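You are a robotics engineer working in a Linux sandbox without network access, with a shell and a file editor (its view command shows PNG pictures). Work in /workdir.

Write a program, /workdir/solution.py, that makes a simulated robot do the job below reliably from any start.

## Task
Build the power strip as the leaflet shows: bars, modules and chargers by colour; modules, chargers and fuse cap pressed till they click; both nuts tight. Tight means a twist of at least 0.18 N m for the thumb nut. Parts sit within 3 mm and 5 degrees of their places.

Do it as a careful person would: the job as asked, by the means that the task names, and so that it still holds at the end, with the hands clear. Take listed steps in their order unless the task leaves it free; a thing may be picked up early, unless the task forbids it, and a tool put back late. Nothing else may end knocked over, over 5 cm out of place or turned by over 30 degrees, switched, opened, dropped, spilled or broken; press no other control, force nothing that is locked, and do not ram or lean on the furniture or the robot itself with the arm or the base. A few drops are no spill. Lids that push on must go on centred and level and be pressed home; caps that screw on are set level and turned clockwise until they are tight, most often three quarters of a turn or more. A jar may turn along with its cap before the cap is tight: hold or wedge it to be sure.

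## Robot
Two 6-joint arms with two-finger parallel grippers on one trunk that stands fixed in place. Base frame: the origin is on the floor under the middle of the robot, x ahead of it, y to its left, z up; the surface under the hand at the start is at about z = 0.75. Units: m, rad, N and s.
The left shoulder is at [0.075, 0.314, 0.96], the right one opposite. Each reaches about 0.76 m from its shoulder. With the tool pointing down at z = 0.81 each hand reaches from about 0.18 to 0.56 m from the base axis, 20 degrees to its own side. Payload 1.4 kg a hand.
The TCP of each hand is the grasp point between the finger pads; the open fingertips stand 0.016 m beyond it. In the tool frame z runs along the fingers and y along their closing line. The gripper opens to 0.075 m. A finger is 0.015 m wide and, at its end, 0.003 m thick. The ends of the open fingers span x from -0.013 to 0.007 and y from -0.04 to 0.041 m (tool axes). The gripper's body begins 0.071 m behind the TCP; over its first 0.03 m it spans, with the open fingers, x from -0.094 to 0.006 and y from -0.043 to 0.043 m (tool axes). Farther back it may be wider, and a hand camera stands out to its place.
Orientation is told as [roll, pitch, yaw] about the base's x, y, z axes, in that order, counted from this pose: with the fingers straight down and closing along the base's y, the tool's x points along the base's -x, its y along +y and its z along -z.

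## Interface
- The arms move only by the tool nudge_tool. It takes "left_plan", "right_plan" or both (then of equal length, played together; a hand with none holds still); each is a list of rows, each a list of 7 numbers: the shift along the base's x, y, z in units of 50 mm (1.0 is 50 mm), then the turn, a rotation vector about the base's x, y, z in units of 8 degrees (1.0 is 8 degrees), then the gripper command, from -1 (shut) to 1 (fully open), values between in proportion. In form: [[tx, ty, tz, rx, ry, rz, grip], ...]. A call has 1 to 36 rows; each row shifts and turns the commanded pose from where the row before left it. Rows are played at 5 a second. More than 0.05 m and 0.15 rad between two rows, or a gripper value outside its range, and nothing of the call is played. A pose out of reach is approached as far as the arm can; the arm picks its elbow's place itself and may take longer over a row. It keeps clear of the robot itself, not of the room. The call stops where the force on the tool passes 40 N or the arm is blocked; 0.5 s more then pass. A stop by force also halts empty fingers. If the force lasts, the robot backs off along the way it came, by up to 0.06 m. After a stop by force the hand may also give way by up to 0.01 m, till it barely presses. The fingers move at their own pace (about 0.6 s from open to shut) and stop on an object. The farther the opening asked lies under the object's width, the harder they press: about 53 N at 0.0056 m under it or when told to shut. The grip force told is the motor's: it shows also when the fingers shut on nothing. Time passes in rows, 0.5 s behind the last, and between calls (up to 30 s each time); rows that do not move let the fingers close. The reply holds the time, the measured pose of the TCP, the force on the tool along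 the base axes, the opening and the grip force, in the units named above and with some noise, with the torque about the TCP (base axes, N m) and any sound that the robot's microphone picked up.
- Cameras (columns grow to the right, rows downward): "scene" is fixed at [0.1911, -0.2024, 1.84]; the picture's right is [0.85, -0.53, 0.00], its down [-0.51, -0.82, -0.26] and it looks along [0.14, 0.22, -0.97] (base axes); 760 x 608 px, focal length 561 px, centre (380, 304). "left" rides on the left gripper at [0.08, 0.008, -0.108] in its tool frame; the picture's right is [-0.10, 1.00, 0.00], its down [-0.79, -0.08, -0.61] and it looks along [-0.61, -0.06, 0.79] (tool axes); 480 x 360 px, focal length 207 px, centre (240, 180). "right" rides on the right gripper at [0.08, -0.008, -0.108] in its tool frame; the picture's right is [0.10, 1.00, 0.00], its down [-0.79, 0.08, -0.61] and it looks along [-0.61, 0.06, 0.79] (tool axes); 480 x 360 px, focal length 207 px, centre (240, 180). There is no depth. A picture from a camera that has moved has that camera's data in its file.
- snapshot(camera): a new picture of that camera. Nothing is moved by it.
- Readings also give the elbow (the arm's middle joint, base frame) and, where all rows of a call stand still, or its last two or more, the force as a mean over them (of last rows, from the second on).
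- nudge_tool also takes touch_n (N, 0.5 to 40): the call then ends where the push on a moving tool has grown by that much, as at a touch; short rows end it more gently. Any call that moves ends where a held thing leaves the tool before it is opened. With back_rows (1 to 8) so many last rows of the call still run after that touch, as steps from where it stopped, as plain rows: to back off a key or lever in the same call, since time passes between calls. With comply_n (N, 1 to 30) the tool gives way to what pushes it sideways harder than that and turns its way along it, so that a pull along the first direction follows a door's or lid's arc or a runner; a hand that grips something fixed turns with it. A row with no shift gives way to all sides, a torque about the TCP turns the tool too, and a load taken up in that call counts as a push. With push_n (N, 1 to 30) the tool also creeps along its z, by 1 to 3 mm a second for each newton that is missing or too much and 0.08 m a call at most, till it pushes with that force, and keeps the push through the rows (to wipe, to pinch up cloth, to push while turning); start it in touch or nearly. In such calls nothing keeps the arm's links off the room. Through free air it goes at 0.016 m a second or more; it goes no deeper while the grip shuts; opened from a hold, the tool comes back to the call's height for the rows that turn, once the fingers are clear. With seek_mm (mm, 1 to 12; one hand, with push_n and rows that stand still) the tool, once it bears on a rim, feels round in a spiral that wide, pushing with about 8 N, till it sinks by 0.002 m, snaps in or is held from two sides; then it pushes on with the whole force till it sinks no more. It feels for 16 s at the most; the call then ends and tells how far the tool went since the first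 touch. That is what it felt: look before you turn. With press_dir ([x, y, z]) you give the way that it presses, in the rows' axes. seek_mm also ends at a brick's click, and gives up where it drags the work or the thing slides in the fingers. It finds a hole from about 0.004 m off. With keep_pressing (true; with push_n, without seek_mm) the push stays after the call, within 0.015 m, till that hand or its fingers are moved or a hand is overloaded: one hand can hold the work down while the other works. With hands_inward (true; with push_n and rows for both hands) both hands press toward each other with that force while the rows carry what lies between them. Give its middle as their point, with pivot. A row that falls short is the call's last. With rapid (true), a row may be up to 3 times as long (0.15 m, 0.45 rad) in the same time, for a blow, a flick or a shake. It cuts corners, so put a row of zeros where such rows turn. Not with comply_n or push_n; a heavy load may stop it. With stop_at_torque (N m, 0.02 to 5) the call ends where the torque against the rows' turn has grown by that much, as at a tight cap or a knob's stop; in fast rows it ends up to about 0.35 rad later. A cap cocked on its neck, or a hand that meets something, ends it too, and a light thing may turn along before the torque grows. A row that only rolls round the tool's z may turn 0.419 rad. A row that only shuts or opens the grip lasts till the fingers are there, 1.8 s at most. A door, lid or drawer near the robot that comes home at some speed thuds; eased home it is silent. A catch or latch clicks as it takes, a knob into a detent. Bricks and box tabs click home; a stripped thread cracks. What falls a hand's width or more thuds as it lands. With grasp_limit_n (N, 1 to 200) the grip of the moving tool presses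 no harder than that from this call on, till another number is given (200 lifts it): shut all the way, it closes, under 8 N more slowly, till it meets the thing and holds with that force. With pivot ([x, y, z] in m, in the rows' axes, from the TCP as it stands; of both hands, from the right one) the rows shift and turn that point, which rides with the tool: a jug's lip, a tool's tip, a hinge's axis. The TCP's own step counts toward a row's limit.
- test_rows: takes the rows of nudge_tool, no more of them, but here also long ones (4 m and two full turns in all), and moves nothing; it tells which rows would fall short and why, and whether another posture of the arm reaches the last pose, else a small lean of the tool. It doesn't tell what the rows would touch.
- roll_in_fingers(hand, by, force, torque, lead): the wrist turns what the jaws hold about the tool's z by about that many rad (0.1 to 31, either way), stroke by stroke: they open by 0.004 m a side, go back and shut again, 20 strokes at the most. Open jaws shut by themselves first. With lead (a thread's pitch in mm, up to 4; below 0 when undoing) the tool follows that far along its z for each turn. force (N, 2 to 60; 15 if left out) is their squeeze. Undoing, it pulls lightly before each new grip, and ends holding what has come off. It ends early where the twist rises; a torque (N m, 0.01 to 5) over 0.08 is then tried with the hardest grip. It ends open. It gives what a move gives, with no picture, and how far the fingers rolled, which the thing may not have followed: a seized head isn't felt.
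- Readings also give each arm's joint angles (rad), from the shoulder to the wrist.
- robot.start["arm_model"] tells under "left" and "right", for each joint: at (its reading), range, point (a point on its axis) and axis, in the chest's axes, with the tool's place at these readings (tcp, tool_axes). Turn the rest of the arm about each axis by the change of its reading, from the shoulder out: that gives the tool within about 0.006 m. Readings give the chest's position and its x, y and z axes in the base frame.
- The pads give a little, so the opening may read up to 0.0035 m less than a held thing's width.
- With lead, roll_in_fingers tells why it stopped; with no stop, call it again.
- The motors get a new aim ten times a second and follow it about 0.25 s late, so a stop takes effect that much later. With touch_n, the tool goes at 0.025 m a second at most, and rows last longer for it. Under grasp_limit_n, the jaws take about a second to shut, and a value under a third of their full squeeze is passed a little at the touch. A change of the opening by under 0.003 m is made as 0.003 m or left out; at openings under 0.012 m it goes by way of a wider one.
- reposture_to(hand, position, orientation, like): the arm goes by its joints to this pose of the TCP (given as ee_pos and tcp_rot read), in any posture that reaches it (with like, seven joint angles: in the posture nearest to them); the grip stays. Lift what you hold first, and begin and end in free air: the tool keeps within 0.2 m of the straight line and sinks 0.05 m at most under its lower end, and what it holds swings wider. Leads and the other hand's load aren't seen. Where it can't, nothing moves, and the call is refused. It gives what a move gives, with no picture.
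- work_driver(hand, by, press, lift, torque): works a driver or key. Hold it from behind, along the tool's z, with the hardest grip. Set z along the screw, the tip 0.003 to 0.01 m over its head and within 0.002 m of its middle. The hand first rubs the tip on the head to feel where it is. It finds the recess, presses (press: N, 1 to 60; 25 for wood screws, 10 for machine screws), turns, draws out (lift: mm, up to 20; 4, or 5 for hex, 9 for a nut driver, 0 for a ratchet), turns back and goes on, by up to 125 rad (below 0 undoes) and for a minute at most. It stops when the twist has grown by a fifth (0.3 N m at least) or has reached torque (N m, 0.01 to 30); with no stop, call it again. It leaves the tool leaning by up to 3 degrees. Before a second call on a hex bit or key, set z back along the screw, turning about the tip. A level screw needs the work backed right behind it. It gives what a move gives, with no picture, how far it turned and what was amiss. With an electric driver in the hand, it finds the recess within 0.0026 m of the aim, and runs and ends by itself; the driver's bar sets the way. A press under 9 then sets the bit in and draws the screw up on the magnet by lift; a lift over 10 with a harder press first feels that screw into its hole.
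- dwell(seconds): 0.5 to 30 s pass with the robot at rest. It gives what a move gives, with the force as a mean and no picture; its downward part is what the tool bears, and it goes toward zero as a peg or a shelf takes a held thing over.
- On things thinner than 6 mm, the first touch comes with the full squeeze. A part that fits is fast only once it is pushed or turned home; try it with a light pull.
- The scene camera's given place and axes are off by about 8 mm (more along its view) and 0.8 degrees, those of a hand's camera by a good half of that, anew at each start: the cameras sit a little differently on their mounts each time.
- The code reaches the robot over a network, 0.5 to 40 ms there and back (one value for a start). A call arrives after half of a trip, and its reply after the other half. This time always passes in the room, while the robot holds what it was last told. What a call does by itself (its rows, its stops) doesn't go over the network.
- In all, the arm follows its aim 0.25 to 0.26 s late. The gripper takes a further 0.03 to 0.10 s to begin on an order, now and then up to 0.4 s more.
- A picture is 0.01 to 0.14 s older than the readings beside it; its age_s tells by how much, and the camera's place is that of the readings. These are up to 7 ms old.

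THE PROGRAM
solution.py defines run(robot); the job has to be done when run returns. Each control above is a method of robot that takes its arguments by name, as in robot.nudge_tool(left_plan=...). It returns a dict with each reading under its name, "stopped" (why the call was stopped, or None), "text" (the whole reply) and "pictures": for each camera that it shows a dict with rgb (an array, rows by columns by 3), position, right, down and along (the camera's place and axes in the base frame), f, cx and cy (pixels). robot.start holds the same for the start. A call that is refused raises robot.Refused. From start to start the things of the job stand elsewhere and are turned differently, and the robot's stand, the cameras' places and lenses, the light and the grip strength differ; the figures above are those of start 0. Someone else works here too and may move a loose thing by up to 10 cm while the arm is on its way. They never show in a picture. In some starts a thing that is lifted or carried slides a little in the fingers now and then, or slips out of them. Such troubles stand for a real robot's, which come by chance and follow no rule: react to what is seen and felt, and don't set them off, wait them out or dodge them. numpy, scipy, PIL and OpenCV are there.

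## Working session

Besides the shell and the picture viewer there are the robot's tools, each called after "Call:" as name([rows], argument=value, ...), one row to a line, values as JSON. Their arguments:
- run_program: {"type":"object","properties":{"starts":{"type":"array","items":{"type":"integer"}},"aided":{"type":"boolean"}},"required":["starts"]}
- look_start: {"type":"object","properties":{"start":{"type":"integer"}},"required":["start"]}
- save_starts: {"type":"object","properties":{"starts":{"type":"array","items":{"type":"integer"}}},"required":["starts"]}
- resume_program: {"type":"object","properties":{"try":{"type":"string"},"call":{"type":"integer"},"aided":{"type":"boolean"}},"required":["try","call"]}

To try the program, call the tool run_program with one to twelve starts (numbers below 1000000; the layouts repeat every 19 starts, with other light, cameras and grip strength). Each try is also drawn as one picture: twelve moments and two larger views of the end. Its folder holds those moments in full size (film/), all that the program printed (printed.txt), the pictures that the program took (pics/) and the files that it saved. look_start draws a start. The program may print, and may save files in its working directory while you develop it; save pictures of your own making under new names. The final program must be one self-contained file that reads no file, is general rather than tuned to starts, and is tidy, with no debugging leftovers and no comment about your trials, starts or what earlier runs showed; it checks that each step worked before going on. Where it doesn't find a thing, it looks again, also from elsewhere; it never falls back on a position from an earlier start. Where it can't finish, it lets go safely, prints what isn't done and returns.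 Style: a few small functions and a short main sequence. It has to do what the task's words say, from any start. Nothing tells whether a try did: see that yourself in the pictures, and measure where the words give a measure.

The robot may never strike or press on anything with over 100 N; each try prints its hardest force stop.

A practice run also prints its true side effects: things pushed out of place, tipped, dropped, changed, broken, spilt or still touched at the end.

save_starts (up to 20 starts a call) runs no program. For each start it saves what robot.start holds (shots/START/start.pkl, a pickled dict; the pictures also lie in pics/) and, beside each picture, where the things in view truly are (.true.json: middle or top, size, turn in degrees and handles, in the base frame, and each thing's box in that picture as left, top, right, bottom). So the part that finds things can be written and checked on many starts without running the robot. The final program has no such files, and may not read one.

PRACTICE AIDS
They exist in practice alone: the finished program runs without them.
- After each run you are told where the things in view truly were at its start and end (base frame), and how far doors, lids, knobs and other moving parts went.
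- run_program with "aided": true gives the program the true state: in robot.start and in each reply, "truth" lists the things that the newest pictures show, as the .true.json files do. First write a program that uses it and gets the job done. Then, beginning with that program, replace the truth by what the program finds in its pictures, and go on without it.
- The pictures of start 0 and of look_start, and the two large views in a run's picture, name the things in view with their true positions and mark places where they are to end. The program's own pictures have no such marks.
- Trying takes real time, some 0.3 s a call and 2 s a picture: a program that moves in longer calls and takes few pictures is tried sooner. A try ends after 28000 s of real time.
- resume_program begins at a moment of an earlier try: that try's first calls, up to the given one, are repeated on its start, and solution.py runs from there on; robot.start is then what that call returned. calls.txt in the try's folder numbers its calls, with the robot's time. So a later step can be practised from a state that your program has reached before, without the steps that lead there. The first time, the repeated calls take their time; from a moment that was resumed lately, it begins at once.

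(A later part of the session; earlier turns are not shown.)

```bash
cd /workdir && cat src/g_motion.py src/i_plan.py src/y_job.py
```

```text
# ---------------------------------------------------------------- moving

class Trouble(Exception):
    """A step did not work."""


def lerp(start, end, stride, swing=6 * DEG):
    """Poses along the straight way, without its start."""
    step = gap(end, start)
    count = int(max(1, np.ceil(size(step[:3]) / stride), np.ceil(size(step[3:]) / swing)))
    return [moved(start, step * (k + 1) / count) for k in range(count)]


class Rig:
    """The robot together with what is known of its surroundings."""

    def __init__(self, robot):
        self.robot, self.world = robot, World(robot.start)
        self.arms, self.chassis, self.blank = self.world.arms, self.world.add("chassis"), self.world.saved()
        self.heard, self.kit, self.spots = "", [], []

    def play(self, arm, aims, rest=1, **options):
        """Sends the arm's aim through these poses, then rests for some rows. Gives why it stopped early, if it did."""
        grip = float(np.clip(2 * arm.opening / OPEN - 1, -1, 1))
        steps = [gap(b, a) / doubt(50, 8) for a, b in zip([arm.aim] + aims, aims)] + [np.zeros(6)] * rest
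        rows = [[*map(float, step.round(5)), grip] for step in steps]
        for first in range(0, len(rows), 36):
            try:
                reply = self.robot.nudge_tool(**{arm.name + "_plan": rows[first:first + 36]}, **options)
            except self.robot.Refused as refusal:
                arm.aim = ([arm.aim] + aims)[:first + 1][-1]
                raise Trouble(f"a move was refused: {refusal}")
            self.world.read(reply)
            self.heard += reply["text"]
            short = reply["stopped"] or "out of reach" in reply["text"]
            if short:
                break
        arm.aim, arm.trim = (arm.reading, np.zeros(6)) if short else (([arm.aim] + aims)[-1], arm.trim)
        played(arm, rows, options, reply)  #D
        return reply["stopped"]

    def follow(self, arm, joints, rest=1, press=0.0, twist=0.0, learn=0.5, **stop):
        """Moves through these joint angles, aiming ahead by what friction takes, a downward push (N) and a clockwise twist (N m).

        Tells whether it ended early at a stop that was asked for."""
        aims, way, strain = [arm.aim], 0, arm.strain(np.r_[-press * Z, -twist * Z])
        for before, q in zip([arm.q, *joints], joints):
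            way = np.clip(way + (q - before) / (0.5 * FRICTION), -1, 1)
            aims += lerp(aims[-1], moved(forward(arm.side, q + way * FRICTION + strain), arm.trim), 0.012 if press else 0.049, 0.149)
        stopped = self.play(arm, aims[1:], rest, **stop)
        if stopped and not stop:
            raise Trouble("the arm was stopped")
        arm.trim = np.clip(arm.trim + learn * gap(forward(arm.side, joints[-1]), arm.reading), -doubt(20, 5), doubt(20, 5))
        return bool(stopped)

    def line(self, arm, T, stride=0.012, **options):
        self.follow(arm, arm.joints_for(lerp(arm.where(), T, stride)), **options)

    def reach(self, arm, T, tolerance=0.8 * MM):
        """Moves straight to a pose, and corrects what is left."""
        for allowed in tolerance * np.array([1, 1, 1, 1.3, 1.7, 2.5]):
            if size(gap(T, arm.where()) * [1, 1, 0.5, 0.05, 0.05, 0.05]) < allowed:
                return
            self.line(arm, T)
            note("  miss", gap(arm.where(), T))  #D
        raise Trouble("the hand cannot get there")

    def swing(self, arm, T, rest=1):
        """Moves by the joints."""
        goal = arm.joints_for(T)
        count = int(np.abs((goal - arm.q) * [2, 2, 2, 1.3, 1.3, 1]).max() / 0.12) + 1
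        self.follow(arm, np.linspace(arm.q, goal, count + 1)[1:], rest)

    def grip(self, arm, opening, squeeze=200):
        arm.opening = opening
        self.play(arm, [], 2, grasp_limit_n=squeeze)

    def view(self, arm):
        picture = self.robot.snapshot(camera=arm.name)["pictures"][arm.name]
        shot(self, arm, picture)  #D
        return View(picture, arm, self.world.postures())


# ---------------------------------------------------------------- planning

def box_points(low, high, spacing):
    points = np.stack(np.meshgrid(*[np.linspace(a, b, int((b - a) / spacing) + 2) for a, b in zip(low, high)]), -1)
    return points[((points == low) | (points == high)).any(-1)] * MM


def finger_points():
    rows = [[z] + [np.interp(z, FINGER_LEVELS[:, 0], column) for column in FINGER_LEVELS.T[1:]] for z in np.arange(16, -66, -4.5)]
    return np.array([(x, side * y, z) for z, far, close, *faces in rows for y in faces for side in ENDS
                     for x in np.linspace(far, close, int((close - far) / 6) + 2)]) * MM


CHEST = prism(oblong(330, 930), 820, 885, "black")[0] * MM
FINGER_POINTS = finger_points()
BULK_POINTS = np.vstack([box_points((-94, -52, -101), (6, 52, -69), 13), box_points((-80, -36, -210), (-8, 36, -101), 25),
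                         apply(shifted(80, 0, -108) @ turned(Y, -37.6), box_points((-22, -31, -30), (7, 31, 2), 13))])


def fingers_at(opening):
    return FINGER_POINTS + np.sign(FINGER_POINTS) * Y * opening / 2


class Relief:
    """The heights of all known things over the table, in cells of a millimetre."""

    def __init__(self, world, without=()):
        heights = np.full((900, 1500), TABLE, np.float32)
        solids = [CHEST] + [apply(part.where(), solid) for part in world.parts if part not in without for solid in part.shape.solids]
        for solid in sorted(solids, key=lambda solid: solid[:, 2].max()):
            cv2.fillConvexPoly(heights, cv2.convexHull(self.cells(solid)[:, ::-1].copy()), solid[:, 2].max())
        self.heights = {0: heights}

    def cells(self, points):
        return np.clip((points[..., :2] - GRID[0, 0]) / MM + 0.5, 0, [899, 1499]).astype(np.int32)

    def room(self, poses, points, margin):
        """How high the points stay, at each pose, over whatever lies within the margin (mm) of them."""
        if margin not in self.heights:
            self.heights[margin] = cv2.dilate(self.heights[0], cv2.getStructuringElement(cv2.MORPH_ELLIPSE, (2 * margin + 1,) * 2))
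        places = points @ poses[:, :3, :3].transpose(0, 2, 1) + poses[:, None, :3, 3]
        cells = self.cells(places)
        return (places[..., 2] - self.heights[margin][cells[..., 0], cells[..., 1]]).min(1)


# How each kind is gripped: the closing line as a turn of the part's y, the width, the middle of the pads and a cost.
HOLDS = {
    "bar": [(np.eye(4), 3, (0, 0, z), cost) for z, cost in ((3, 0), (7, 1.5), (10, 4))]
    + [(turned(X, -90), 18, (0, y, 0), y - 7) for y in (7.5, 8.5, 9.5)],
    "deck": [(np.eye(4), 56, (0, 0, z), cost) for z, cost in ((2, 0), (5, 1))] + [(turned(Z, 90), 5, (0, 0, z), z - 8) for z in (14, 15, 16, 17)],
    "plate": [(np.eye(4), 58, (0, 0, z), cost) for z, cost in ((2, 0), (5, 1))] + [(turned(Z, 90), 8.7, (0, 0, 4), 3)],
    "module": [(turned(Z, yaw), 40, (0, 0, z), cost) for yaw in (0, 90) for z, cost in ((22, 0), (25, 1))],
    "block": [(turned(Z, yaw), width, (0, 0, z), cost) for yaw, width in ((0, 56), (90, 34)) for z, cost in ((13, 0), (16, 0.5))],
    "nut": [(turned(Z, 22.5 * k), (28.6, 26.4)[k % 2], (0, 0, z), cost + (3, 0)[k % 2]) for k in range(8) for z, cost in ((12, 0), (15, 0.5))],
    "fuse": [(turned(Z, yaw), 6.3, (0, 0, 29), 0) for yaw in range(0, 180, 20)] + [(np.eye(4), 6.3, (-x, 0, 31), x) for x in (6, 7, 8)],
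    "cap": [(turned(Z, yaw), 20.3, (0, 0, z), cost) for yaw in range(0, 180, 15) for z, cost in ((16, 0), (21, 1))],
    "charger": [(turned(Z, yaw), width, (x, 0, z), abs(z - 28) / 8 + abs(x) / 4) for yaw, width in ((0, 33), (90, 22))
                for z in (10, 19, 28, 37) for x in ((0,) if yaw else (-8, -4, 0, 4, 8))]
    + [(turned(X, 90), 44, (x, 0, 22), 4) for x in (-13, 13)]}
PAD = shifted(0, 0, 8)
# How much wider than a part the fingers may open, each with the room (mm) that they then need.
GAPES = ((14 * MM, 4), (9 * MM, 2), (5 * MM, 1))


class Grasps:
    """All ways to hold a part: the tool's pose in its frame, the width between the fingers, and a cost.

    A bar taken with the hand leaning sideways tips to lie flat between the pads, so it is then held otherwise than taken."""

    def __init__(self, part, alongs=None):
        alongs = alongs or {"bar": range(-80, 81, 40), "plate": (-50, 0, 50)}.get(part.kind, (0,))
        rolls = {"bar": range(-39, 40, 3), "deck": range(-9, 10, 3)}.get(part.kind, (0,))
        pitches = range(-42, 43, 7) if part.long else range(-175, 181, 5) if part.kind == "charger" or part.tipped() else range(-42, 61, 3)
        shorts = (0, 5) if part.kind in ("nut", "cap") else (0,)
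        hands, rows = np.array([turned(Y, -pitch) @ DOWN @ inv(PAD) for pitch in pitches]), []
        for (line, width, middle, cost), along, flip, roll, short in product(HOLDS[part.kind], alongs, (0, 180), rolls, shorts):
            pads = shifted(along) @ shifted(*middle) @ line @ turned(Z, flip) @ shifted(-short)
            cost += abs(along) * (1 + cost) / 25 + 1.5 * short + abs(roll) * (2 if width == 18 else 0.9 - 0.06 * middle[2] if width == 3 else 0.5)
            rows += zip(pads @ turned(X, roll) @ hands, pads @ turned(X, roll * (width != 3)) @ hands, repeat(width * MM), repeat(cost))
        self.taken, self.held, self.widths, self.costs = map(np.array, zip(*rows))


def raised(poses, height):
    poses = np.array(poses)
    poses[..., 2, 3] += height
    return poses


def reach_costs(arm, hands, lift=0.045):
    """The cost of working at each of these tool poses; infinite beyond the arm's reach."""
    q, above = arm.joints_for(hands), arm.joints_for(raised(hands, lift))
    room = np.minimum(joint_room(q), joint_room(above))
    lean = np.arccos(np.clip(-hands[..., 2, 2], -1, 1))
    cost = (lean / (30 * DEG)) ** 2 + 2 * np.maximum(1 - room / (20 * DEG), 0) ** 2 + 0.1 * q[..., 5] ** 2
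    return np.where((room > 2 * DEG) & (lean < 62 * DEG) & (q[..., 0] * arm.side > -1.15) & (q[..., 1] > 0), cost, np.inf)


def crowd_costs(relief, hands, widths):
    """The cost of the open hand's nearness to other things; infinite where it would touch them."""
    costs = np.where(relief.room(hands, BULK_POINTS, 7) > 4 * MM, 0, np.inf)
    for width in np.unique(widths):
        chosen = np.flatnonzero((widths == width) & (costs == 0))
        costs[chosen] = np.select([relief.room(hands[chosen], fingers_at(width + gape), margin) > 0.7 * MM for gape, margin in GAPES],
                                  [0, 0.5, 2], np.inf)
    return costs


def cheapest_way(world, part, grasps, goals, stops):
    """The cheapest chain of carries from where a part lies to a goal, by way of the stops.

    Gives its first carry: the arm, the grasp, and the number of the goal or stop at which it ends."""
    places, relief = np.array([part.where(), *goals, *stops]), Relief(world, [part])
    holds = [grasps.taken] + [grasps.held] * (len(places) - 1)
    lifts = [0.015] + [0.045] * len(goals) + [0.03] * len(stops)
    costs = np.array([[reach_costs(arm, place @ hold, lift) + (np.inf if arm.held else grasps.costs / 2) for arm in world.arms]
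                      for place, hold, lift in zip(places, holds, lifts)], np.float32)
    costs[0] += 5 * sum(size((places[0] @ grasps.taken - failed)[:, :3, :3]).max(1) < 0.25 for failed in part.failed)
    checked = set()
    while True:
        reached, carries = np.r_[0, np.full(len(places) - 1, np.inf)], {0: []}
        for _ in range(3):
            taken = reached[:, None, None] + costs
            total = (taken.min(0) + costs).reshape(len(places), -1) + 3
            for end in np.flatnonzero(total.min(1) < reached):
                arm, grasp = divmod(total[end].argmin(), len(grasps.held))
                start = taken[:, arm, grasp].argmin()
                reached[end], carries[end] = total[end].min(), carries[start] + [(arm, grasp, end)]
        goal = 1 + reached[1:1 + len(goals)].argmin()
        if goal not in carries:
            raise Trouble("no hand can bring it to its place")
        fresh = {0, *[end for _, _, end in carries[goal]]} - checked
        if not fresh:
            arm, grasp, end = carries[goal][0]
            note("way", part.name, reached[goal], [(int(a), int(g), int(e)) for a, g, e in carries[goal]], len(goals), len(checked))  #D
            return world.arms[arm], (grasps.taken[grasp], grasps.held[grasp], grasps.widths[grasp]), end - 1
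        for index in fresh:
            open_ = np.flatnonzero(np.isfinite(costs[index]).any(0))
            costs[index][:, open_] += crowd_costs(relief, places[index] @ holds[index][open_], grasps.widths[open_])
        checked |= fresh


def route(world, arm, T):
    """Readings along the lowest way to a tool pose that passes clear over everything."""
    relief, goal = Relief(world, [arm.held]), arm.joints_for(T)
    load = [apply(arm.held.local, arm.held.shape.points[::5])] if arm.held else []
    points = np.vstack([fingers_at(max(arm.width, arm.opening))[::3], BULK_POINTS, *load])
    count = int(np.abs((goal - arm.q) * [2, 2, 2, 1.3, 1.3, 1]).max() / (0.08 if arm.held else 0.12)) + 1
    level = np.array([arm.where(q) for q in np.linspace(arm.q, goal, count + 1)])
    needed = np.maximum((0.035 if arm.held and arm.held.long else 0.018) - relief.room(level, points, 18), 0)
    lifts = np.minimum(np.maximum.accumulate(needed), np.maximum.accumulate(needed[::-1])[::-1])
    joints = arm.joints_for(raised(level, lifts))
    joints[:, 3:] = np.clip(joints, JOINT_LOW + 0.02, JOINT_HIGH - 0.02)[:, 3:]
    note("route", arm.name, count, lifts.max(), relief.room(np.array([arm.where(q) for q in joints]), points, 4).min())  #D
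    return [*joints[int(lifts[0] < MM):count + int(lifts[-1] > MM)], goal]


# ---------------------------------------------------------------- the job

ATTEMPTS = 6


def leaflet_steps(rig):
    """Each part with its places, in the leaflet's order; parts of one kind go from left to right."""
    leftward, steps = np.sign(rig.chassis.where()[1, 0]), []
    for kind in FITS:
        parts = sorted([part for part in rig.kit if part.kind == kind], key=lambda part: -part.where()[1, 3] * (kind != "bar"))
        ends = (leftward, -leftward) if kind in ("block", "nut") else repeat(0)
        steps += sorted(zip(parts, map(seats, parts, ends)), key=lambda step: -leftward * step[1][0][0, 3])
    return steps


def install(rig, part, places):
    """Does what is still to be done for one part: find it, fetch it, fit it and, if it is a nut, tighten it."""
    try:
        if part not in rig.world.parts:
            find_again(rig, part)
        if not (part.fitted and size(offset(rig, part, part.seat)[:2]) < 5 * MM):
            if part.parent not in rig.arms:
                part.seat = fetch(rig, part, places)
            fit(rig, part.parent, part, part.seat)
        if part.kind == "nut":
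            tighten(rig, part)
    except Trouble:
        part.failed.append(part.taken)
        raise


def attempt(rig, name, step, *details):
    """Tries a step till it has worked, and tells whether it did."""
    for _ in range(ATTEMPTS):
        try:
            free_hands(rig)
            step(rig, *details)
            return True
        except Trouble as trouble:
            print(f"{name}: {trouble}")
            note("TROUBLE", name, trouble); keep("trouble", rig)  #D
    return False


def withdraw(rig):
    free_hands(rig, for_good=True)
    for arm in sorted(rig.arms, key=lambda arm: -arm.where()[2, 3]):
        park(rig, arm)
```

```bash
cd /workdir && cat src/a_geo.py src/b_shape.py src/c_parts.py src/e_arm.py src/f_world.py
```

```text
import time  #D
from contextlib import contextmanager
from functools import lru_cache
from itertools import product, repeat

import cv2
import numpy as np
from scipy import fft
from scipy.spatial import ConvexHull
from scipy.spatial.transform import Rotation

MM, DEG = 1e-3, np.pi / 180
TABLE = 0.75
X, Y, Z = np.eye(3)


# ---------------------------------------------------------------- poses

def turn(vector):
    return cv2.Rodrigues(np.array(vector, float))[0]


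def turn_vector(matrix):
    return Rotation.from_matrix(matrix).as_rotvec()


def pose(place=(0, 0, 0), axes=np.eye(3)):
    T = np.eye(4)
    T[:3, :3], T[:3, 3] = axes, place
    return T


def turned(axis, degrees):
    return pose(axes=turn(axis * degrees * DEG))


def shifted(x=0.0, y=0.0, z=0.0):
    """A shift given in millimetres."""
    return pose(np.array([x, y, z]) * MM)


def inv(T):
    return pose(-T[:3, :3].T @ T[:3, 3], T[:3, :3].T)


def apply(T, points):
    return points @ T[:3, :3].T + T[:3, 3]


def moved(T, step):
    """T shifted by step[:3] and turned about its own origin by step[3:], along the parent's axes."""
    return pose(T[:3, 3] + step[:3], turn(step[3:]) @ T[:3, :3] if len(step) > 3 else T[:3, :3])


def many_moved(T, steps):
    poses = np.tile(T, (len(steps), 1, 1))
    poses[:, :3, 3] += steps[:, :3]
    poses[:, :3, :3] = Rotation.from_rotvec(steps[:, 3:]).as_matrix() @ T[:3, :3]
    return poses


def gap(T, origin):
    """The step that moves origin to T."""
    return np.r_[T[:3, 3] - origin[:3, 3], turn_vector(T[:3, :3] @ origin[:3, :3].T)]


def size(v):
    return np.linalg.norm(v, axis=-1)


def unit(v):
    return v / np.maximum(size(v), 1e-12)[..., None]


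def heading(v):
    return np.arctan2(v[1], v[0]) / DEG


def cross_matrix(v):
    return np.array([[0, -v[2], v[1]], [v[2], 0, -v[0]], [-v[1], v[0], 0]])


def carried(origin, place):
    """How a step of a frame at origin moves a frame at place that rides on it."""
    matrix = np.eye(6)
    matrix[:3, 3:] = cross_matrix(origin[:3, 3] - place[:3, 3])
    return matrix


def both(axes):
    return np.kron(np.eye(2), axes)


def doubt(mm, degrees):
    """Standard deviations of a pose."""
    return np.r_[np.ones(3) * mm * MM, np.ones(3) * degrees * DEG]


# ---------------------------------------------------------------- shapes

class Shape:
    """Convex solids, each (corners in mm, colour, edge radius), with sample points on their edges."""

    def __init__(self, solids, spacing=2.0, least=1):
        self.solids = [corners * MM for corners, _, _ in solids]
        self.corners, self.body = np.vstack(self.solids), max(self.solids, key=lambda solid: np.ptp(solid, axis=0).prod())
        self.colours = np.array([COLOURS[colour] for _, colour, _ in solids])
        self.matt = np.array([colour not in ("chrome", "brass", "hole") for _, colour, _ in solids])
        planes, rows, self.first, offset = [], [], [], 0
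        for index, (corners, colour, radius) in enumerate(solids):
            hull = ConvexHull(corners * MM)
            printed = np.ptp(corners, axis=0).min() < 0.15
            self.first.append(sum(map(len, planes)))
            planes.append(np.unique(hull.equations.round(7), axis=0))
            for a, b in {(a, b) for a, near in enumerate(hull.neighbors) for b in near if a < b}:
                na, nb = hull.equations[a, :3], hull.equations[b, :3]
                i, j = np.intersect1d(hull.simplices[a], hull.simplices[b])
                if na @ nb > 0.9999 or colour == "shade" or (colour == "gleam" and corners[i, 0] == corners[j, 0]) or (printed and i < len(corners) / 2):
                    continue
                count = int(max(least, round(size(corners[i] - corners[j]) / spacing)))
                rows += [[offset + i, offset + j, (k + 0.5) / count, index, radius * MM, *na, *nb] for k in range(count)]
            offset += len(corners)
        self.planes = np.vstack(planes).astype(np.float32)
        rows = np.array(rows)
        self.ends, self.part = rows[:, :2].astype(int), rows[:, 2:3]
        start, end = self.corners[self.ends.T]
        self.points, self.tangents = start + (end - start) * self.part, unit(end - start)
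        self.owner, self.radius = rows[:, 3].astype(int), rows[:, 4:5]
        self.faces, self.lines = rows[:, 5:].reshape(-1, 2, 3), self.ends @ [len(self.corners), 1]
        self.low, self.high = self.corners.min(0), self.corners.max(0)

    def cast(self, T, rays):
        """Depth and solid first met by each camera ray, with the shape at T in the camera's frame."""
        normals = self.planes[:, :3] @ T[:3, :3].T.astype(np.float32)
        height = (normals @ T[:3, 3] - self.planes[:, 3]).astype(np.float32)
        slope = normals @ rays.T.astype(np.float32) + np.float32(1e-12)
        depth = height[:, None] / slope
        enter = np.maximum.reduceat(np.where(slope < 0, depth, 0), self.first)
        leave = np.minimum.reduceat(np.where(slope > 0, depth, 9), self.first)
        enter[(enter >= leave) | (enter <= 0)] = 9
        return enter.min(0), enter.argmin(0)


def prism(outline, z0, z1, colour, at=(0, 0), radius=0.0):
    outline = np.array(outline, float) + at
    return np.vstack([np.c_[outline, np.full(len(outline), z)] for z in (z0, z1)]), colour, radius


def oblong(length, width, corner=0.0):
    signs = np.array([[1, 1], [-1, 1], [-1, -1], [1, -1]])
    angles = np.linspace(0, 90, 4) * DEG if corner else [0]
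    return [s * [length / 2 - corner, width / 2 - corner] + corner * np.array([np.cos(a + k * np.pi / 2), np.sin(a + k * np.pi / 2)])
            for k, s in enumerate(signs) for a in angles]


def disc(diameter, sides=16):
    angles = np.arange(sides) * 2 * np.pi / sides
    return np.c_[np.cos(angles), np.sin(angles)] * diameter / 2


def decal(outline, z, colour, at=(0, 0)):
    return prism(outline, z, z + 0.1, colour, at)


COLOURS = {
    "slate": (0.43, 0.44, 0.45), "black": (0.24, 0.24, 0.25), "hole": (0.05, 0.05, 0.05), "grey": (0.60, 0.61, 0.63),
    "silver": (0.95, 0.96, 0.97), "white": (1.05, 1.05, 1.05), "brown": (0.50, 0.33, 0.23), "green": (0.28, 0.60, 0.35),
    "blue": (0.26, 0.43, 0.79), "red": (0.86, 0.29, 0.26), "tan": (0.66, 0.46, 0.29), "brass": (0.64, 0.53, 0.26),
    "orange": (1.06, 0.62, 0.30), "yellow": (0.91, 0.73, 0.22), "chrome": (0.7, 0.7, 0.7), "paper": (0.8, 0.8, 0.76),
    "gleam": (0.58, 0.50, 0.27), "shade": (0.18, 0.18, 0.15)}
BARS = {"brown": -19, "green": 0, "blue": 19}
BAYS = {"black": -125, "grey": -75, "white": -25, "red": 25, "blue": 75, "green": 125}
CHARGERS = ("white", "red", "blue")
ENDS = (-1, 1)
STUD, STUD_TOP = 172, 69


def chassis_solids():
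    solids = [prism(oblong(390, 74), 2, 8, "slate")]
    for end in ENDS:
        solids += [prism(oblong(43.5, 57.5), 8, 28, "black", (end * 168.2, 0)),
                   prism(disc(5.1, 12), 28, STUD_TOP, "chrome", (end * STUD, 0))]
    for colour, y in BARS.items():
        solids.append(decal(oblong(200, 6.2), 8, colour, (0, y)))
        solids += [prism(oblong(12, 3), 8, 19, colour, (end * 135.3, y + side * 3.8)) for end in ENDS for side in ENDS]
    return solids


def bar_solids(colour):
    return [prism(oblong(289, 3), -9, 9, "brass", radius=1), prism(oblong(220, 3.2), -5.4, 5.4, colour)]


def deck_solids():
    solids = [prism(oblong(380, 56, 4), 0, 5, "tan")]
    for end in ENDS:
        solids += [decal(disc(6.2, 12), 5, "hole", (end * STUD, 0)), prism(oblong(299, 2), 5, 9, "tan", (0, end * 23.5)),
                   prism(oblong(2, 45), 5, 9, "tan", (end * 148.5, 0))]
    solids += [prism(oblong(5, 45), 5, 9, "tan", (x, 0)) for x in range(-100, 101, 50)]
    return solids + [decal(oblong(42.5, 42.5), 5, colour, (x, 0)) for colour, x in BAYS.items()]


def module_solids(colour):
    labels = [decal(oblong(15, 4.4), 28, "grey", (0, 16.1 * end)) for end in ENDS]
    tops = {"black": [prism(disc(13.6), 28, 32, "black"), decal(disc(7.4, 12), 32, "hole"), *labels],
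            "grey": [prism(oblong(15.6, 23.7), 28, 30.5, "red")],
            "green": [decal(oblong(4.6, 12.4), 28, "hole", (8 * end, 0)) for end in ENDS]}
    slots = [decal(oblong(7, 2.4), 28, "hole", (0, 6.35 * end)) for end in ENDS]
    body = [prism(oblong(44, 44), 0, 8, colour, radius=0.5), prism(oblong(40, 40, 3), 8, 28, colour, radius=0.5)]
    return body + tops.get(colour, slots)


def plate_solids():
    solids = [prism(oblong(8.7, 41.3), 0, 4, "silver", (x, 0)) for x in range(-100, 101, 50)]
    for end in ENDS:
        outline = [p for p in oblong(380, 58, 4) if p[0] * end > 0] + [(end * 145.65, side * 29) for side in ENDS]
        solids += [prism(outline, 0, 4, "silver"), decal(disc(6.2, 12), 4, "slate", (end * STUD, 0)),
                   prism(oblong(291.3, 8.35), 0, 4, "silver", (0, end * 24.825))]
    return solids


def nut_solids():
    return [prism(disc(28.8, 8), 3.3, 17, "black"), decal(disc(6.2, 12), 17, "hole"), prism(disc(8, 12), 0, 3.3, "brass")]


def charger_solids(colour):
    blades = [prism(oblong(6.3, 1.5), -16, 0, "chrome", (0, 6.35 * end)) for end in ENDS]
    return [prism(oblong(22, 33, 4), 0, 44, colour, radius=1.5), decal(oblong(5, 12.5), 44, "hole"), *blades]


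def holder_solids(length, width, height, holes):
    tabs = [prism(oblong(12, 14), 0, 2, "grey", (end * (length / 2 + 6), 0)) for end in ENDS]
    return [prism(oblong(length, width, 4), 0, height, "grey"), *tabs] + [decal(disc(17), height, "black", (x, 0)) for x in holes]


def finger_solids(side):
    rings = [[(x, side * y, z) for x in xy[:2] for y in xy[2:]] for z, *xy in FINGER_LEVELS]
    return [(np.array(a + b), "black", 0) for a, b in zip(rings, rings[1:])]


# Levels of a finger: z, then x of its far and near edge, then y of its inner and outer face.
FINGER_LEVELS = np.array([(-69, -72, 5, 4, 25.3), (-51.3, -65, 6.9, 3.3, 23.8), (-12.1, -29, 6.5, 0.9, 7.6), (15, -4.2, 6.3, 0.2, 2.7)])
SHAPES = {name: Shape(solids) for name, solids in {
    "chassis": chassis_solids(), "deck": deck_solids(), "face plate": plate_solids(),
    **{colour + " bar": bar_solids(colour) for colour in BARS},
    **{colour + " module": module_solids(colour) for colour in BAYS},
    **{colour + " charger": charger_solids(colour) for colour in CHARGERS},
    "end block": [prism(oblong(34, 56, 4), 0, 20, "orange", radius=0.7), decal(disc(6.2, 12), 20, "hole")],
    "thumb nut": nut_solids(),
    "fuse": [prism(disc(6, 12), 6, 26, "paper"), prism(disc(6.3, 12), 0, 6, "chrome"), prism(disc(6.3, 12), 26, 32, "chrome")],
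    "fuse cap": [prism(disc(20.3, 24), 0, 24, "yellow", radius=0.5)],
    "leaflet": [prism(oblong(200 - x, 428), 1.73 * x, 1.73 * x + 26, "paper", (100 + x / 2, 0)) for x in range(0, 170, 15)],
    "leaflet foot": [prism(oblong(3, 428), 0, 3, "grey", (x, 0)) for x in (-4, 4)],
    "fuse holder": holder_solids(30, 26, 12, []), "charger holder": holder_solids(174, 40, 20, [-58, 0, 58])}.items()}
# Over the dark chassis, a bar shows only by its gleaming edge.
SHADED_BAR = Shape([prism(oblong(289, 3), -9, 9, "shade")] + [prism(oblong(289, 3), 9 * end, 9.1 * end, "gleam") for end in ENDS], 4, 12)
FINGERS = {side: Shape(finger_solids(side)) for side in ENDS}
PALM = Shape([prism(oblong(100, 90), -125, -66, "black", (-44, 0))])
FINGER_OUTLINE = np.array([(-44.8, 2.1, -29.1), (-16.7, 0.2, 1.2), (-4.2, 0.2, 15.05), (6.05, 0.33, 15), (6.3, 2.73, 14.95),
                           (6.5, 7.63, -12.2), (6.9, 23.75, -51.4), (4.1, 25.3, -66.5)]) * MM


# ---------------------------------------------------------------- arms

DOWN = pose(axes=np.diag([-1.0, 1.0, -1.0]))
UPPER_ARM, FOREARM, ELBOW_BEND, WRIST = 0.264, np.hypot(0.245, 0.06), np.arctan2(0.06, 0.245), 0.074
WRIST_TO_TOOL = np.array([0.044, 0, 0.1663])
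JOINT_LOW, JOINT_HIGH = np.array([[-2.0, -1.0, 0.45, -1.535, -1.535, -2.059], [2.0, 2.059, 2.75, 1.535, 1.535, 2.059]])
FRICTION, STIFFNESS = np.array([0.13, 0.35, 0.3, 0.25, 0.25, 0.27]) * DEG, np.array([80, 80, 80, 10, 10, 10])
OPEN = 0.075


def forward(side, q):
    """Tool pose for the joint angles, which all count about the base's positive axes when the tool hangs down."""
    elbow, pitch = q[1] + q[2] - ELBOW_BEND, q[1] + q[2] + q[3] - np.pi
    out = 0.02 + UPPER_ARM * np.sin(q[1]) + FOREARM * np.sin(elbow) - WRIST * np.sin(pitch)
    up = UPPER_ARM * np.cos(q[1]) + FOREARM * np.cos(elbow) - WRIST * np.cos(pitch)
    axes = turn(Z * q[0]) @ turn(Y * pitch) @ turn(X * q[4]) @ turn(Z * q[5]) @ DOWN[:3, :3]
    return pose(axes @ WRIST_TO_TOOL + [0.06 + out * np.cos(q[0]), 0.3 * side + out * np.sin(q[0]), 0.96 + up], axes)


def backward(side, T):
    """Joint angles for one or many tool poses; beyond its reach the arm comes out stretched."""
    wrist = T[..., :3, 3] - T[..., :3, :3] @ WRIST_TO_TOOL - [0.06, 0.3 * side, 0.96]
    heading = np.arctan2(wrist[..., 1], wrist[..., 0])
    cos, sin, axes = np.cos(heading)[..., None], np.sin(heading)[..., None], T[..., :3, :3] @ DOWN[:3, :3]
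    ahead, left = cos * axes[..., 0, :] + sin * axes[..., 1, :], cos * axes[..., 1, :] - sin * axes[..., 0, :]
    pitch = np.arctan2(ahead[..., 2], axes[..., 2, 2])
    out, up = size(wrist[..., :2]) - 0.02 + WRIST * np.sin(pitch), wrist[..., 2] + WRIST * np.cos(pitch)
    bend = np.arccos(np.clip((out ** 2 + up ** 2 - UPPER_ARM ** 2 - FOREARM ** 2) / (2 * UPPER_ARM * FOREARM), -1, 0.996))
    shoulder = np.arctan2(out, up) - np.arctan2(FOREARM * np.sin(bend), UPPER_ARM + FOREARM * np.cos(bend))
    return np.stack([heading, shoulder, bend + ELBOW_BEND, pitch - shoulder - bend - ELBOW_BEND + np.pi,
                     np.arcsin(np.clip(-left[..., 2], -1, 1)), np.arctan2(left[..., 0], left[..., 1])], -1)


def joint_room(q):
    return np.minimum(q - JOINT_LOW, JOINT_HIGH - q).min(-1)


def hand_pose(place, yaw=0.0, pitch=0.0, roll=0.0):
    """Fingers down, then pitched so that they point away from the camera's side, then turned; in degrees."""
    return pose(place) @ turned(Z, yaw) @ turned(X, roll) @ turned(Y, -pitch) @ DOWN


class Arm:
    """An arm's readings, and its estimated errors: of its base, joint zeros, sag, play and tool, and a passing rest."""
    ERRORS = np.r_[doubt((3, 5, 6), 0.6), np.array([0.6, 0.8, 0.8, 3.5, 1.5, 1.8, 0.5, 0.5, 0.5, 0.05]) * DEG,
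                   doubt((0.7, 0.7, 2), 0.3), doubt(0.9, 0.2)]

    def __init__(self, name, start):
        self.name, self.side = name, 1 if name == "left" else -1
        self.error, self.play, self.q, self.slot = np.zeros(len(self.ERRORS)), 0.0, np.zeros(6), None
        self.read(start)
        picture = start["pictures"][name]
        axes = Rotation.from_matrix(np.c_[picture["right"], picture["down"], picture["along"]]).as_matrix()
        self.mount = inv(self.reading) @ pose(picture["position"], axes)
        self.aim, self.trim, self.opening, self.held, self.held_width = self.reading, np.zeros(6), OPEN, None, 0.0

    def read(self, reply):
        axes = Rotation.from_euler("xyz", reply[self.name + "_tcp_rot"]).as_matrix()
        self.reading = pose(reply[self.name + "_ee_pos"], axes) @ DOWN
        q = backward(self.side, self.reading)
        self.play, self.q = np.clip(self.play + (q[0] - self.q[0]) / (0.15 * DEG), -1, 1), q
        self.width = reply[self.name + "_gripper_width"]
        self.force = np.array(reply.get(self.name + "_mean force", reply[self.name + "_ft_force"]))
        self.twist = reply[self.name + "_ft_torque"][2]

    def bent(self, q, e):
        """How far the joints truly stand from their readings."""
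        q1, q2, q3, q4 = np.moveaxis(q[..., 1:5], -1, 0)
        return e[6:12] + np.stack(np.broadcast_arrays(-(0.12 * DEG + e[15]) * self.play, DEG + e[12] * (np.sin(q1) - 0.7), 0,
                                                      (0.7 * DEG + e[13]) * np.sin(q1 + q2 + q3), -(0.9 * DEG + e[14]) * np.sin(q4), 0), -1)

    def base(self, e):
        foot = pose([0.06, 0.3 * self.side, 0.92])
        return moved(foot, np.r_[0, 0, 0, e[3:6] - Y * 1.2 * DEG]) @ inv(foot)

    def shift(self, q, e, sense):
        """The shift that offsets most of the wrist's error; it fades as the elbow straightens."""
        full = e[:3] + X * 0.21 * e[9]
        out = full[0] * np.cos(q[..., 0]) + full[1] * np.sin(q[..., 0])
        most = 0.017 * (q[..., 2] - ELBOW_BEND - sense * np.sign(out) * 4 * DEG)
        return full * np.clip(most / (np.abs(out) + 1e-9), 0, 1)[..., None]

    def where(self, q=None, error=None):
        """Where the tool truly is at these joint readings."""
        q, e = self.q if q is None else q, self.error if error is None else error
        T = self.base(e) @ forward(self.side, q + self.bent(q, e)) @ moved(np.eye(4), e[16:22])
        return moved(T, e[22:] + np.r_[self.shift(q, e, 1), 0, 0, 0])

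    def joints_for(self, poses):
        """The joint readings at which the tool truly has this pose, or each of these."""
        e, poses = self.error, np.array(poses)
        poses[..., :3, 3] -= e[22:25]
        poses[..., :3, :3] = turn(-e[25:]) @ poses[..., :3, :3]
        poses = inv(self.base(e)) @ poses @ inv(moved(np.eye(4), e[16:22]))
        poses[..., :3, 3] -= self.shift(backward(self.side, poses), e, -1)
        q = backward(self.side, poses)
        return q - self.bent(q - self.bent(q, e), e)

    def strain(self, wrench):
        """How far the soft joints must be aimed ahead for the tool to exert this force and torque."""
        return np.array([gap(forward(self.side, self.q + 1e-5 * e), forward(self.side, self.q)) for e in np.eye(6)]) / 1e-5 @ wrench / STIFFNESS

    def slopes(self, count):
        slopes, here = np.zeros((6, count)), self.where()
        nudged = np.array([self.where(error=self.error + 1e-5 * e) for e in np.eye(len(self.error))])
        spins = nudged[:, :3, :3] @ here[:3, :3].T
        slopes[:, self.slot] = np.c_[nudged[:, :3, 3] - here[:3, 3], spins[:, [2, 0, 1], [1, 2, 0]]].T / 1e-5
        return slopes

    def absorb(self, step):
        self.error = self.error + step

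    def hand(self):
        """The gripper's shapes in the tool's frame."""
        return [(PALM, np.eye(4))] + [(FINGERS[side], pose(Y * side * self.width / 2)) for side in ENDS]


def finger_edges(view, width, mount):
    counts = (size(np.diff(FINGER_OUTLINE, axis=0)) / MM).astype(int) + 2
    pairs = list(zip(FINGER_OUTLINE, FINGER_OUTLINE[1:], counts))
    points = np.vstack([a + (b - a) * (np.arange(n)[:, None] + 0.5) / n for a, b, n in pairs]) + Y * width / 2
    tangents = np.vstack([np.tile(b - a, (n, 1)) for a, b, n in pairs])
    points, tangents = np.vstack([points, points * [1, -1, 1]]), np.vstack([-tangents, tangents * [1, -1, 1]])
    across = unit(np.cross(apply(inv(mount), points), tangents @ mount[:3, :3])[:, :2])
    return Edges(view, points, across, np.tile([0.5, 0, 0], (len(points), 1)))


def fit_mount(shots, told):
    """The camera's true place on the hand, from pictures of the fingers at several openings, and how well it fits."""
    spread = doubt(6, 0.5)
    draws = np.random.default_rng(2).normal(size=(4000, 6)) * doubt(6, 0.01)
    poses = np.linalg.inv(many_moved(told, draws))
    mount = inv(poses[np.argmax(sum(finger_edges(view, width, told).scores(poses, 3.0) for view, width in shots))])
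    for reach in (6, 5, 4, 3, 2, 2, 1.5, 1.5):
        found = [finger_edges(view, width, mount).offsets(inv(mount), reach) for view, width in shots]
        offset, weight, slope = map(np.concatenate, zip(*found))
        slope = -slope @ both(mount[:3, :3].T) @ carried(mount, np.eye(4))
        weight = 3 * weight / (1 + (3 * offset / reach) ** 2)
        mount = moved(mount, np.linalg.solve(slope.T @ (slope * weight[:, None]) + np.diag(spread ** -2),
                                             slope.T @ (weight * offset) + gap(told, mount) / spread ** 2))
    return mount, np.mean((weight > 0) & (np.abs(offset) < 0.8))


# ---------------------------------------------------------------- what is known

class Part:
    """A thing, with its pose on its parent: the table (None), the chassis or an arm."""

    def __init__(self, name):
        self.name, self.kind, self.shape = name, name.split()[-1], SHAPES[name]
        self.parent, self.local, self.slot, self.measured_in = None, np.eye(4), None, None
        self.long, self.proof = self.shape.high[0] > 0.06, 0.35 if name.startswith("white") else 0.5
        self.home, self.taken, self.seat, self.failed = None, np.eye(4), None, []
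        self.inspected, self.fitted, self.strokes = False, False, 0

    def where(self):
        return self.parent.where() @ self.local if self.parent else self.local

    def tipped(self):
        return abs(self.where()[2, 2]) < 0.5

    def slopes(self, count):
        above = self.parent.where() if self.parent else np.eye(4)
        slopes = carried(above, self.where()) @ self.parent.slopes(count) if self.parent else np.zeros((6, count))
        slopes[:, self.slot] = both(above[:3, :3])
        return slopes

    def absorb(self, step):
        self.local = moved(self.local, step)


class World:
    """A Kalman filter over the errors of both arms and the poses of all parts."""

    def __init__(self, start):
        self.cov, self.parts = np.zeros((0, 0)), []
        self.arms = [self.enrol(Arm(name, start), Arm.ERRORS) for name in ("left", "right")]

    def enrol(self, item, spread):
        item.slot = len(self.cov) + np.arange(len(spread))
        self.cov = np.pad(self.cov, (0, len(spread)))
        self.cov[item.slot, item.slot] = spread ** 2
        return item

    def add(self, name):
        return self.enrol(Part(name), np.zeros(6))

    def loosen(self, item, spread, keep=1.0):
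        """Makes a part's pose, or an arm's passing error, less certain by standard deviations or by a covariance."""
        slot = item.slot[-6:]
        self.cov[slot] *= keep
        self.cov[:, slot] *= keep
        self.cov[np.ix_(slot, slot)] += np.diag(spread ** 2) if spread.ndim == 1 else spread

    def put(self, part, parent, local, spread):
        self.forget(part)
        self.parts.append(part)
        part.parent, part.local = parent, local
        self.loosen(part, spread, keep=0)

    def forget(self, part):
        self.parts = [other for other in self.parts if other is not part]

    def relative(self, part, frame, offset=np.eye(4)):
        """A part's pose seen from a frame (an arm, a part or the table), and its slopes over the filter's state."""
        origin, T, slopes = frame.where() if frame else np.eye(4), part.where(), part.slopes(len(self.cov))
        if frame:
            slopes = slopes - carried(origin, T) @ frame.slopes(len(self.cov))
        return inv(origin @ offset) @ T, both((origin @ offset)[:3, :3].T) @ slopes

    def attach(self, part, parent, spread):
        change = np.eye(len(self.cov))
        part.local, change[part.slot] = self.relative(part, parent)
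        part.parent, part.measured_in, self.cov = parent, None, change @ self.cov @ change.T
        self.loosen(part, spread)

    def correct(self, slopes, information, pull):
        gain = self.cov @ slopes.T @ np.linalg.inv(np.eye(6) + information @ slopes @ self.cov @ slopes.T)
        self.cov = self.cov - gain @ information @ slopes @ self.cov
        self.cov = (self.cov + self.cov.T) / 2
        for item in self.arms + self.parts:
            item.absorb((gain @ pull)[item.slot])

    def expect(self, part, local, spread):
        """Takes in that a part must lie near this pose on its parent."""
        self.correct(np.eye(len(self.cov))[part.slot], np.diag(spread ** -2), gap(local, part.local) / spread ** 2)

    def read(self, reply):
        for arm in self.arms:
            before, force = arm.reading, arm.force
            arm.read(reply)
            way = size(gap(arm.reading, before) * [1, 1, 1, 0.2, 0.2, 0.2]) + abs(arm.force[2] - force[2]) * MM
            keep = np.exp(-way / 0.08)
            arm.error[-6:] *= keep
            self.loosen(arm, Arm.ERRORS[-6:] * np.sqrt(1 - keep ** 2 + min(way / (5 * MM), 0.3)), keep)

    def saved(self):
        return self.cov.copy(), [arm.error.copy() for arm in self.arms], [(p, p.parent, p.local) for p in self.parts]

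    def restore(self, saved):
        self.cov, self.parts = saved[0].copy(), [part for part, _, _ in saved[2]]
        for arm, error in zip(self.arms, saved[1]):
            arm.error = error.copy()
        for part, parent, local in saved[2]:
            part.parent, part.local = parent, local

    def postures(self):
        return [(arm.reading, arm.q, arm.play, arm.width) for arm in self.arms]

    def recall(self, postures):
        """Sets the arms as they stood at another moment, to use a picture from then."""
        for arm, posture in zip(self.arms, postures):
            arm.reading, arm.q, arm.play, arm.width = posture
            arm.error[-6:] = 0
            self.loosen(arm, Arm.ERRORS[-6:], keep=0)

    @contextmanager
    def looking_back(self):
        now = self.postures()
        yield
        self.recall(now)

    def hint(self, arm, part, T, spread):
        """Takes in that a part shows near T as reckoned by this arm."""
        local, slopes = self.relative(part, arm)
        self.correct(slopes, np.diag(spread ** -2), gap(inv(arm.where()) @ T, local) / spread ** 2)

    def scene(self, camera, without=None):
        """All shapes with their poses in a camera's frame."""
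        hands = [(shape, arm.where() @ T) for arm in self.arms for shape, T in arm.hand()]
        return [(shape, inv(camera) @ T) for shape, T in hands + [(p.shape, p.where()) for p in self.parts if p is not without]]

    def see(self, arm, view, part, slips=()):
        """Updates a part from a picture and gives the share of its edges found; None where it is out of sight.

        Slips are covariances of further ways it may have moved, taken on only where they fit the picture clearly better."""
        T, slopes = self.relative(part, arm, arm.mount)
        others = self.scene(arm.where() @ arm.mount, part)
        edges = visible_edges(view, part.shape, T, others)
        if len(edges.points) < min(len(part.shape.points) / 30, 60):
            return None
        spread, own = slopes @ self.cov @ slopes.T, slopes[:, part.slot]
        range_error = T[:3, 3] * size(T[:3, 3]) / view.focal / np.ptp(part.shape.body, axis=0).max()
        floor = np.diag(doubt(0.12, 0.04) ** 2) + np.pad(np.outer(range_error, range_error), (0, 3))
        steady, share, evidence = fit_shape(view, part.shape, T, spread + floor, others)
        taken = np.zeros(6)
        for slip in slips if share < 0.85 else ():
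            slipped, other, found = fit_shape(view, part.shape, T, spread + floor + own @ slip @ own.T, others)
            shift = ((view.pixels(apply(slipped, edges.points)) - view.pixels(apply(steady, edges.points))) * edges.across).sum(1)
            if other > share + 0.08 and (part.parent is None or share < part.proof or np.abs(shift).max() > 2):
                share, evidence, taken = other, found, slip
        if share >= part.proof and (part.measured_in is not arm or taken.any()):
            part.measured_in = arm if part.parent is arm else part.measured_in
            self.loosen(part, taken)
            soften = np.linalg.inv(np.eye(6) + evidence[0] @ floor)
            self.correct(slopes, soften @ evidence[0], soften @ evidence[1])
        note("see", arm.name, part.name, len(edges.points), round(share, 2), taken.any(), gap(self.relative(part, arm, arm.mount)[0], T))  #D
        return share
```

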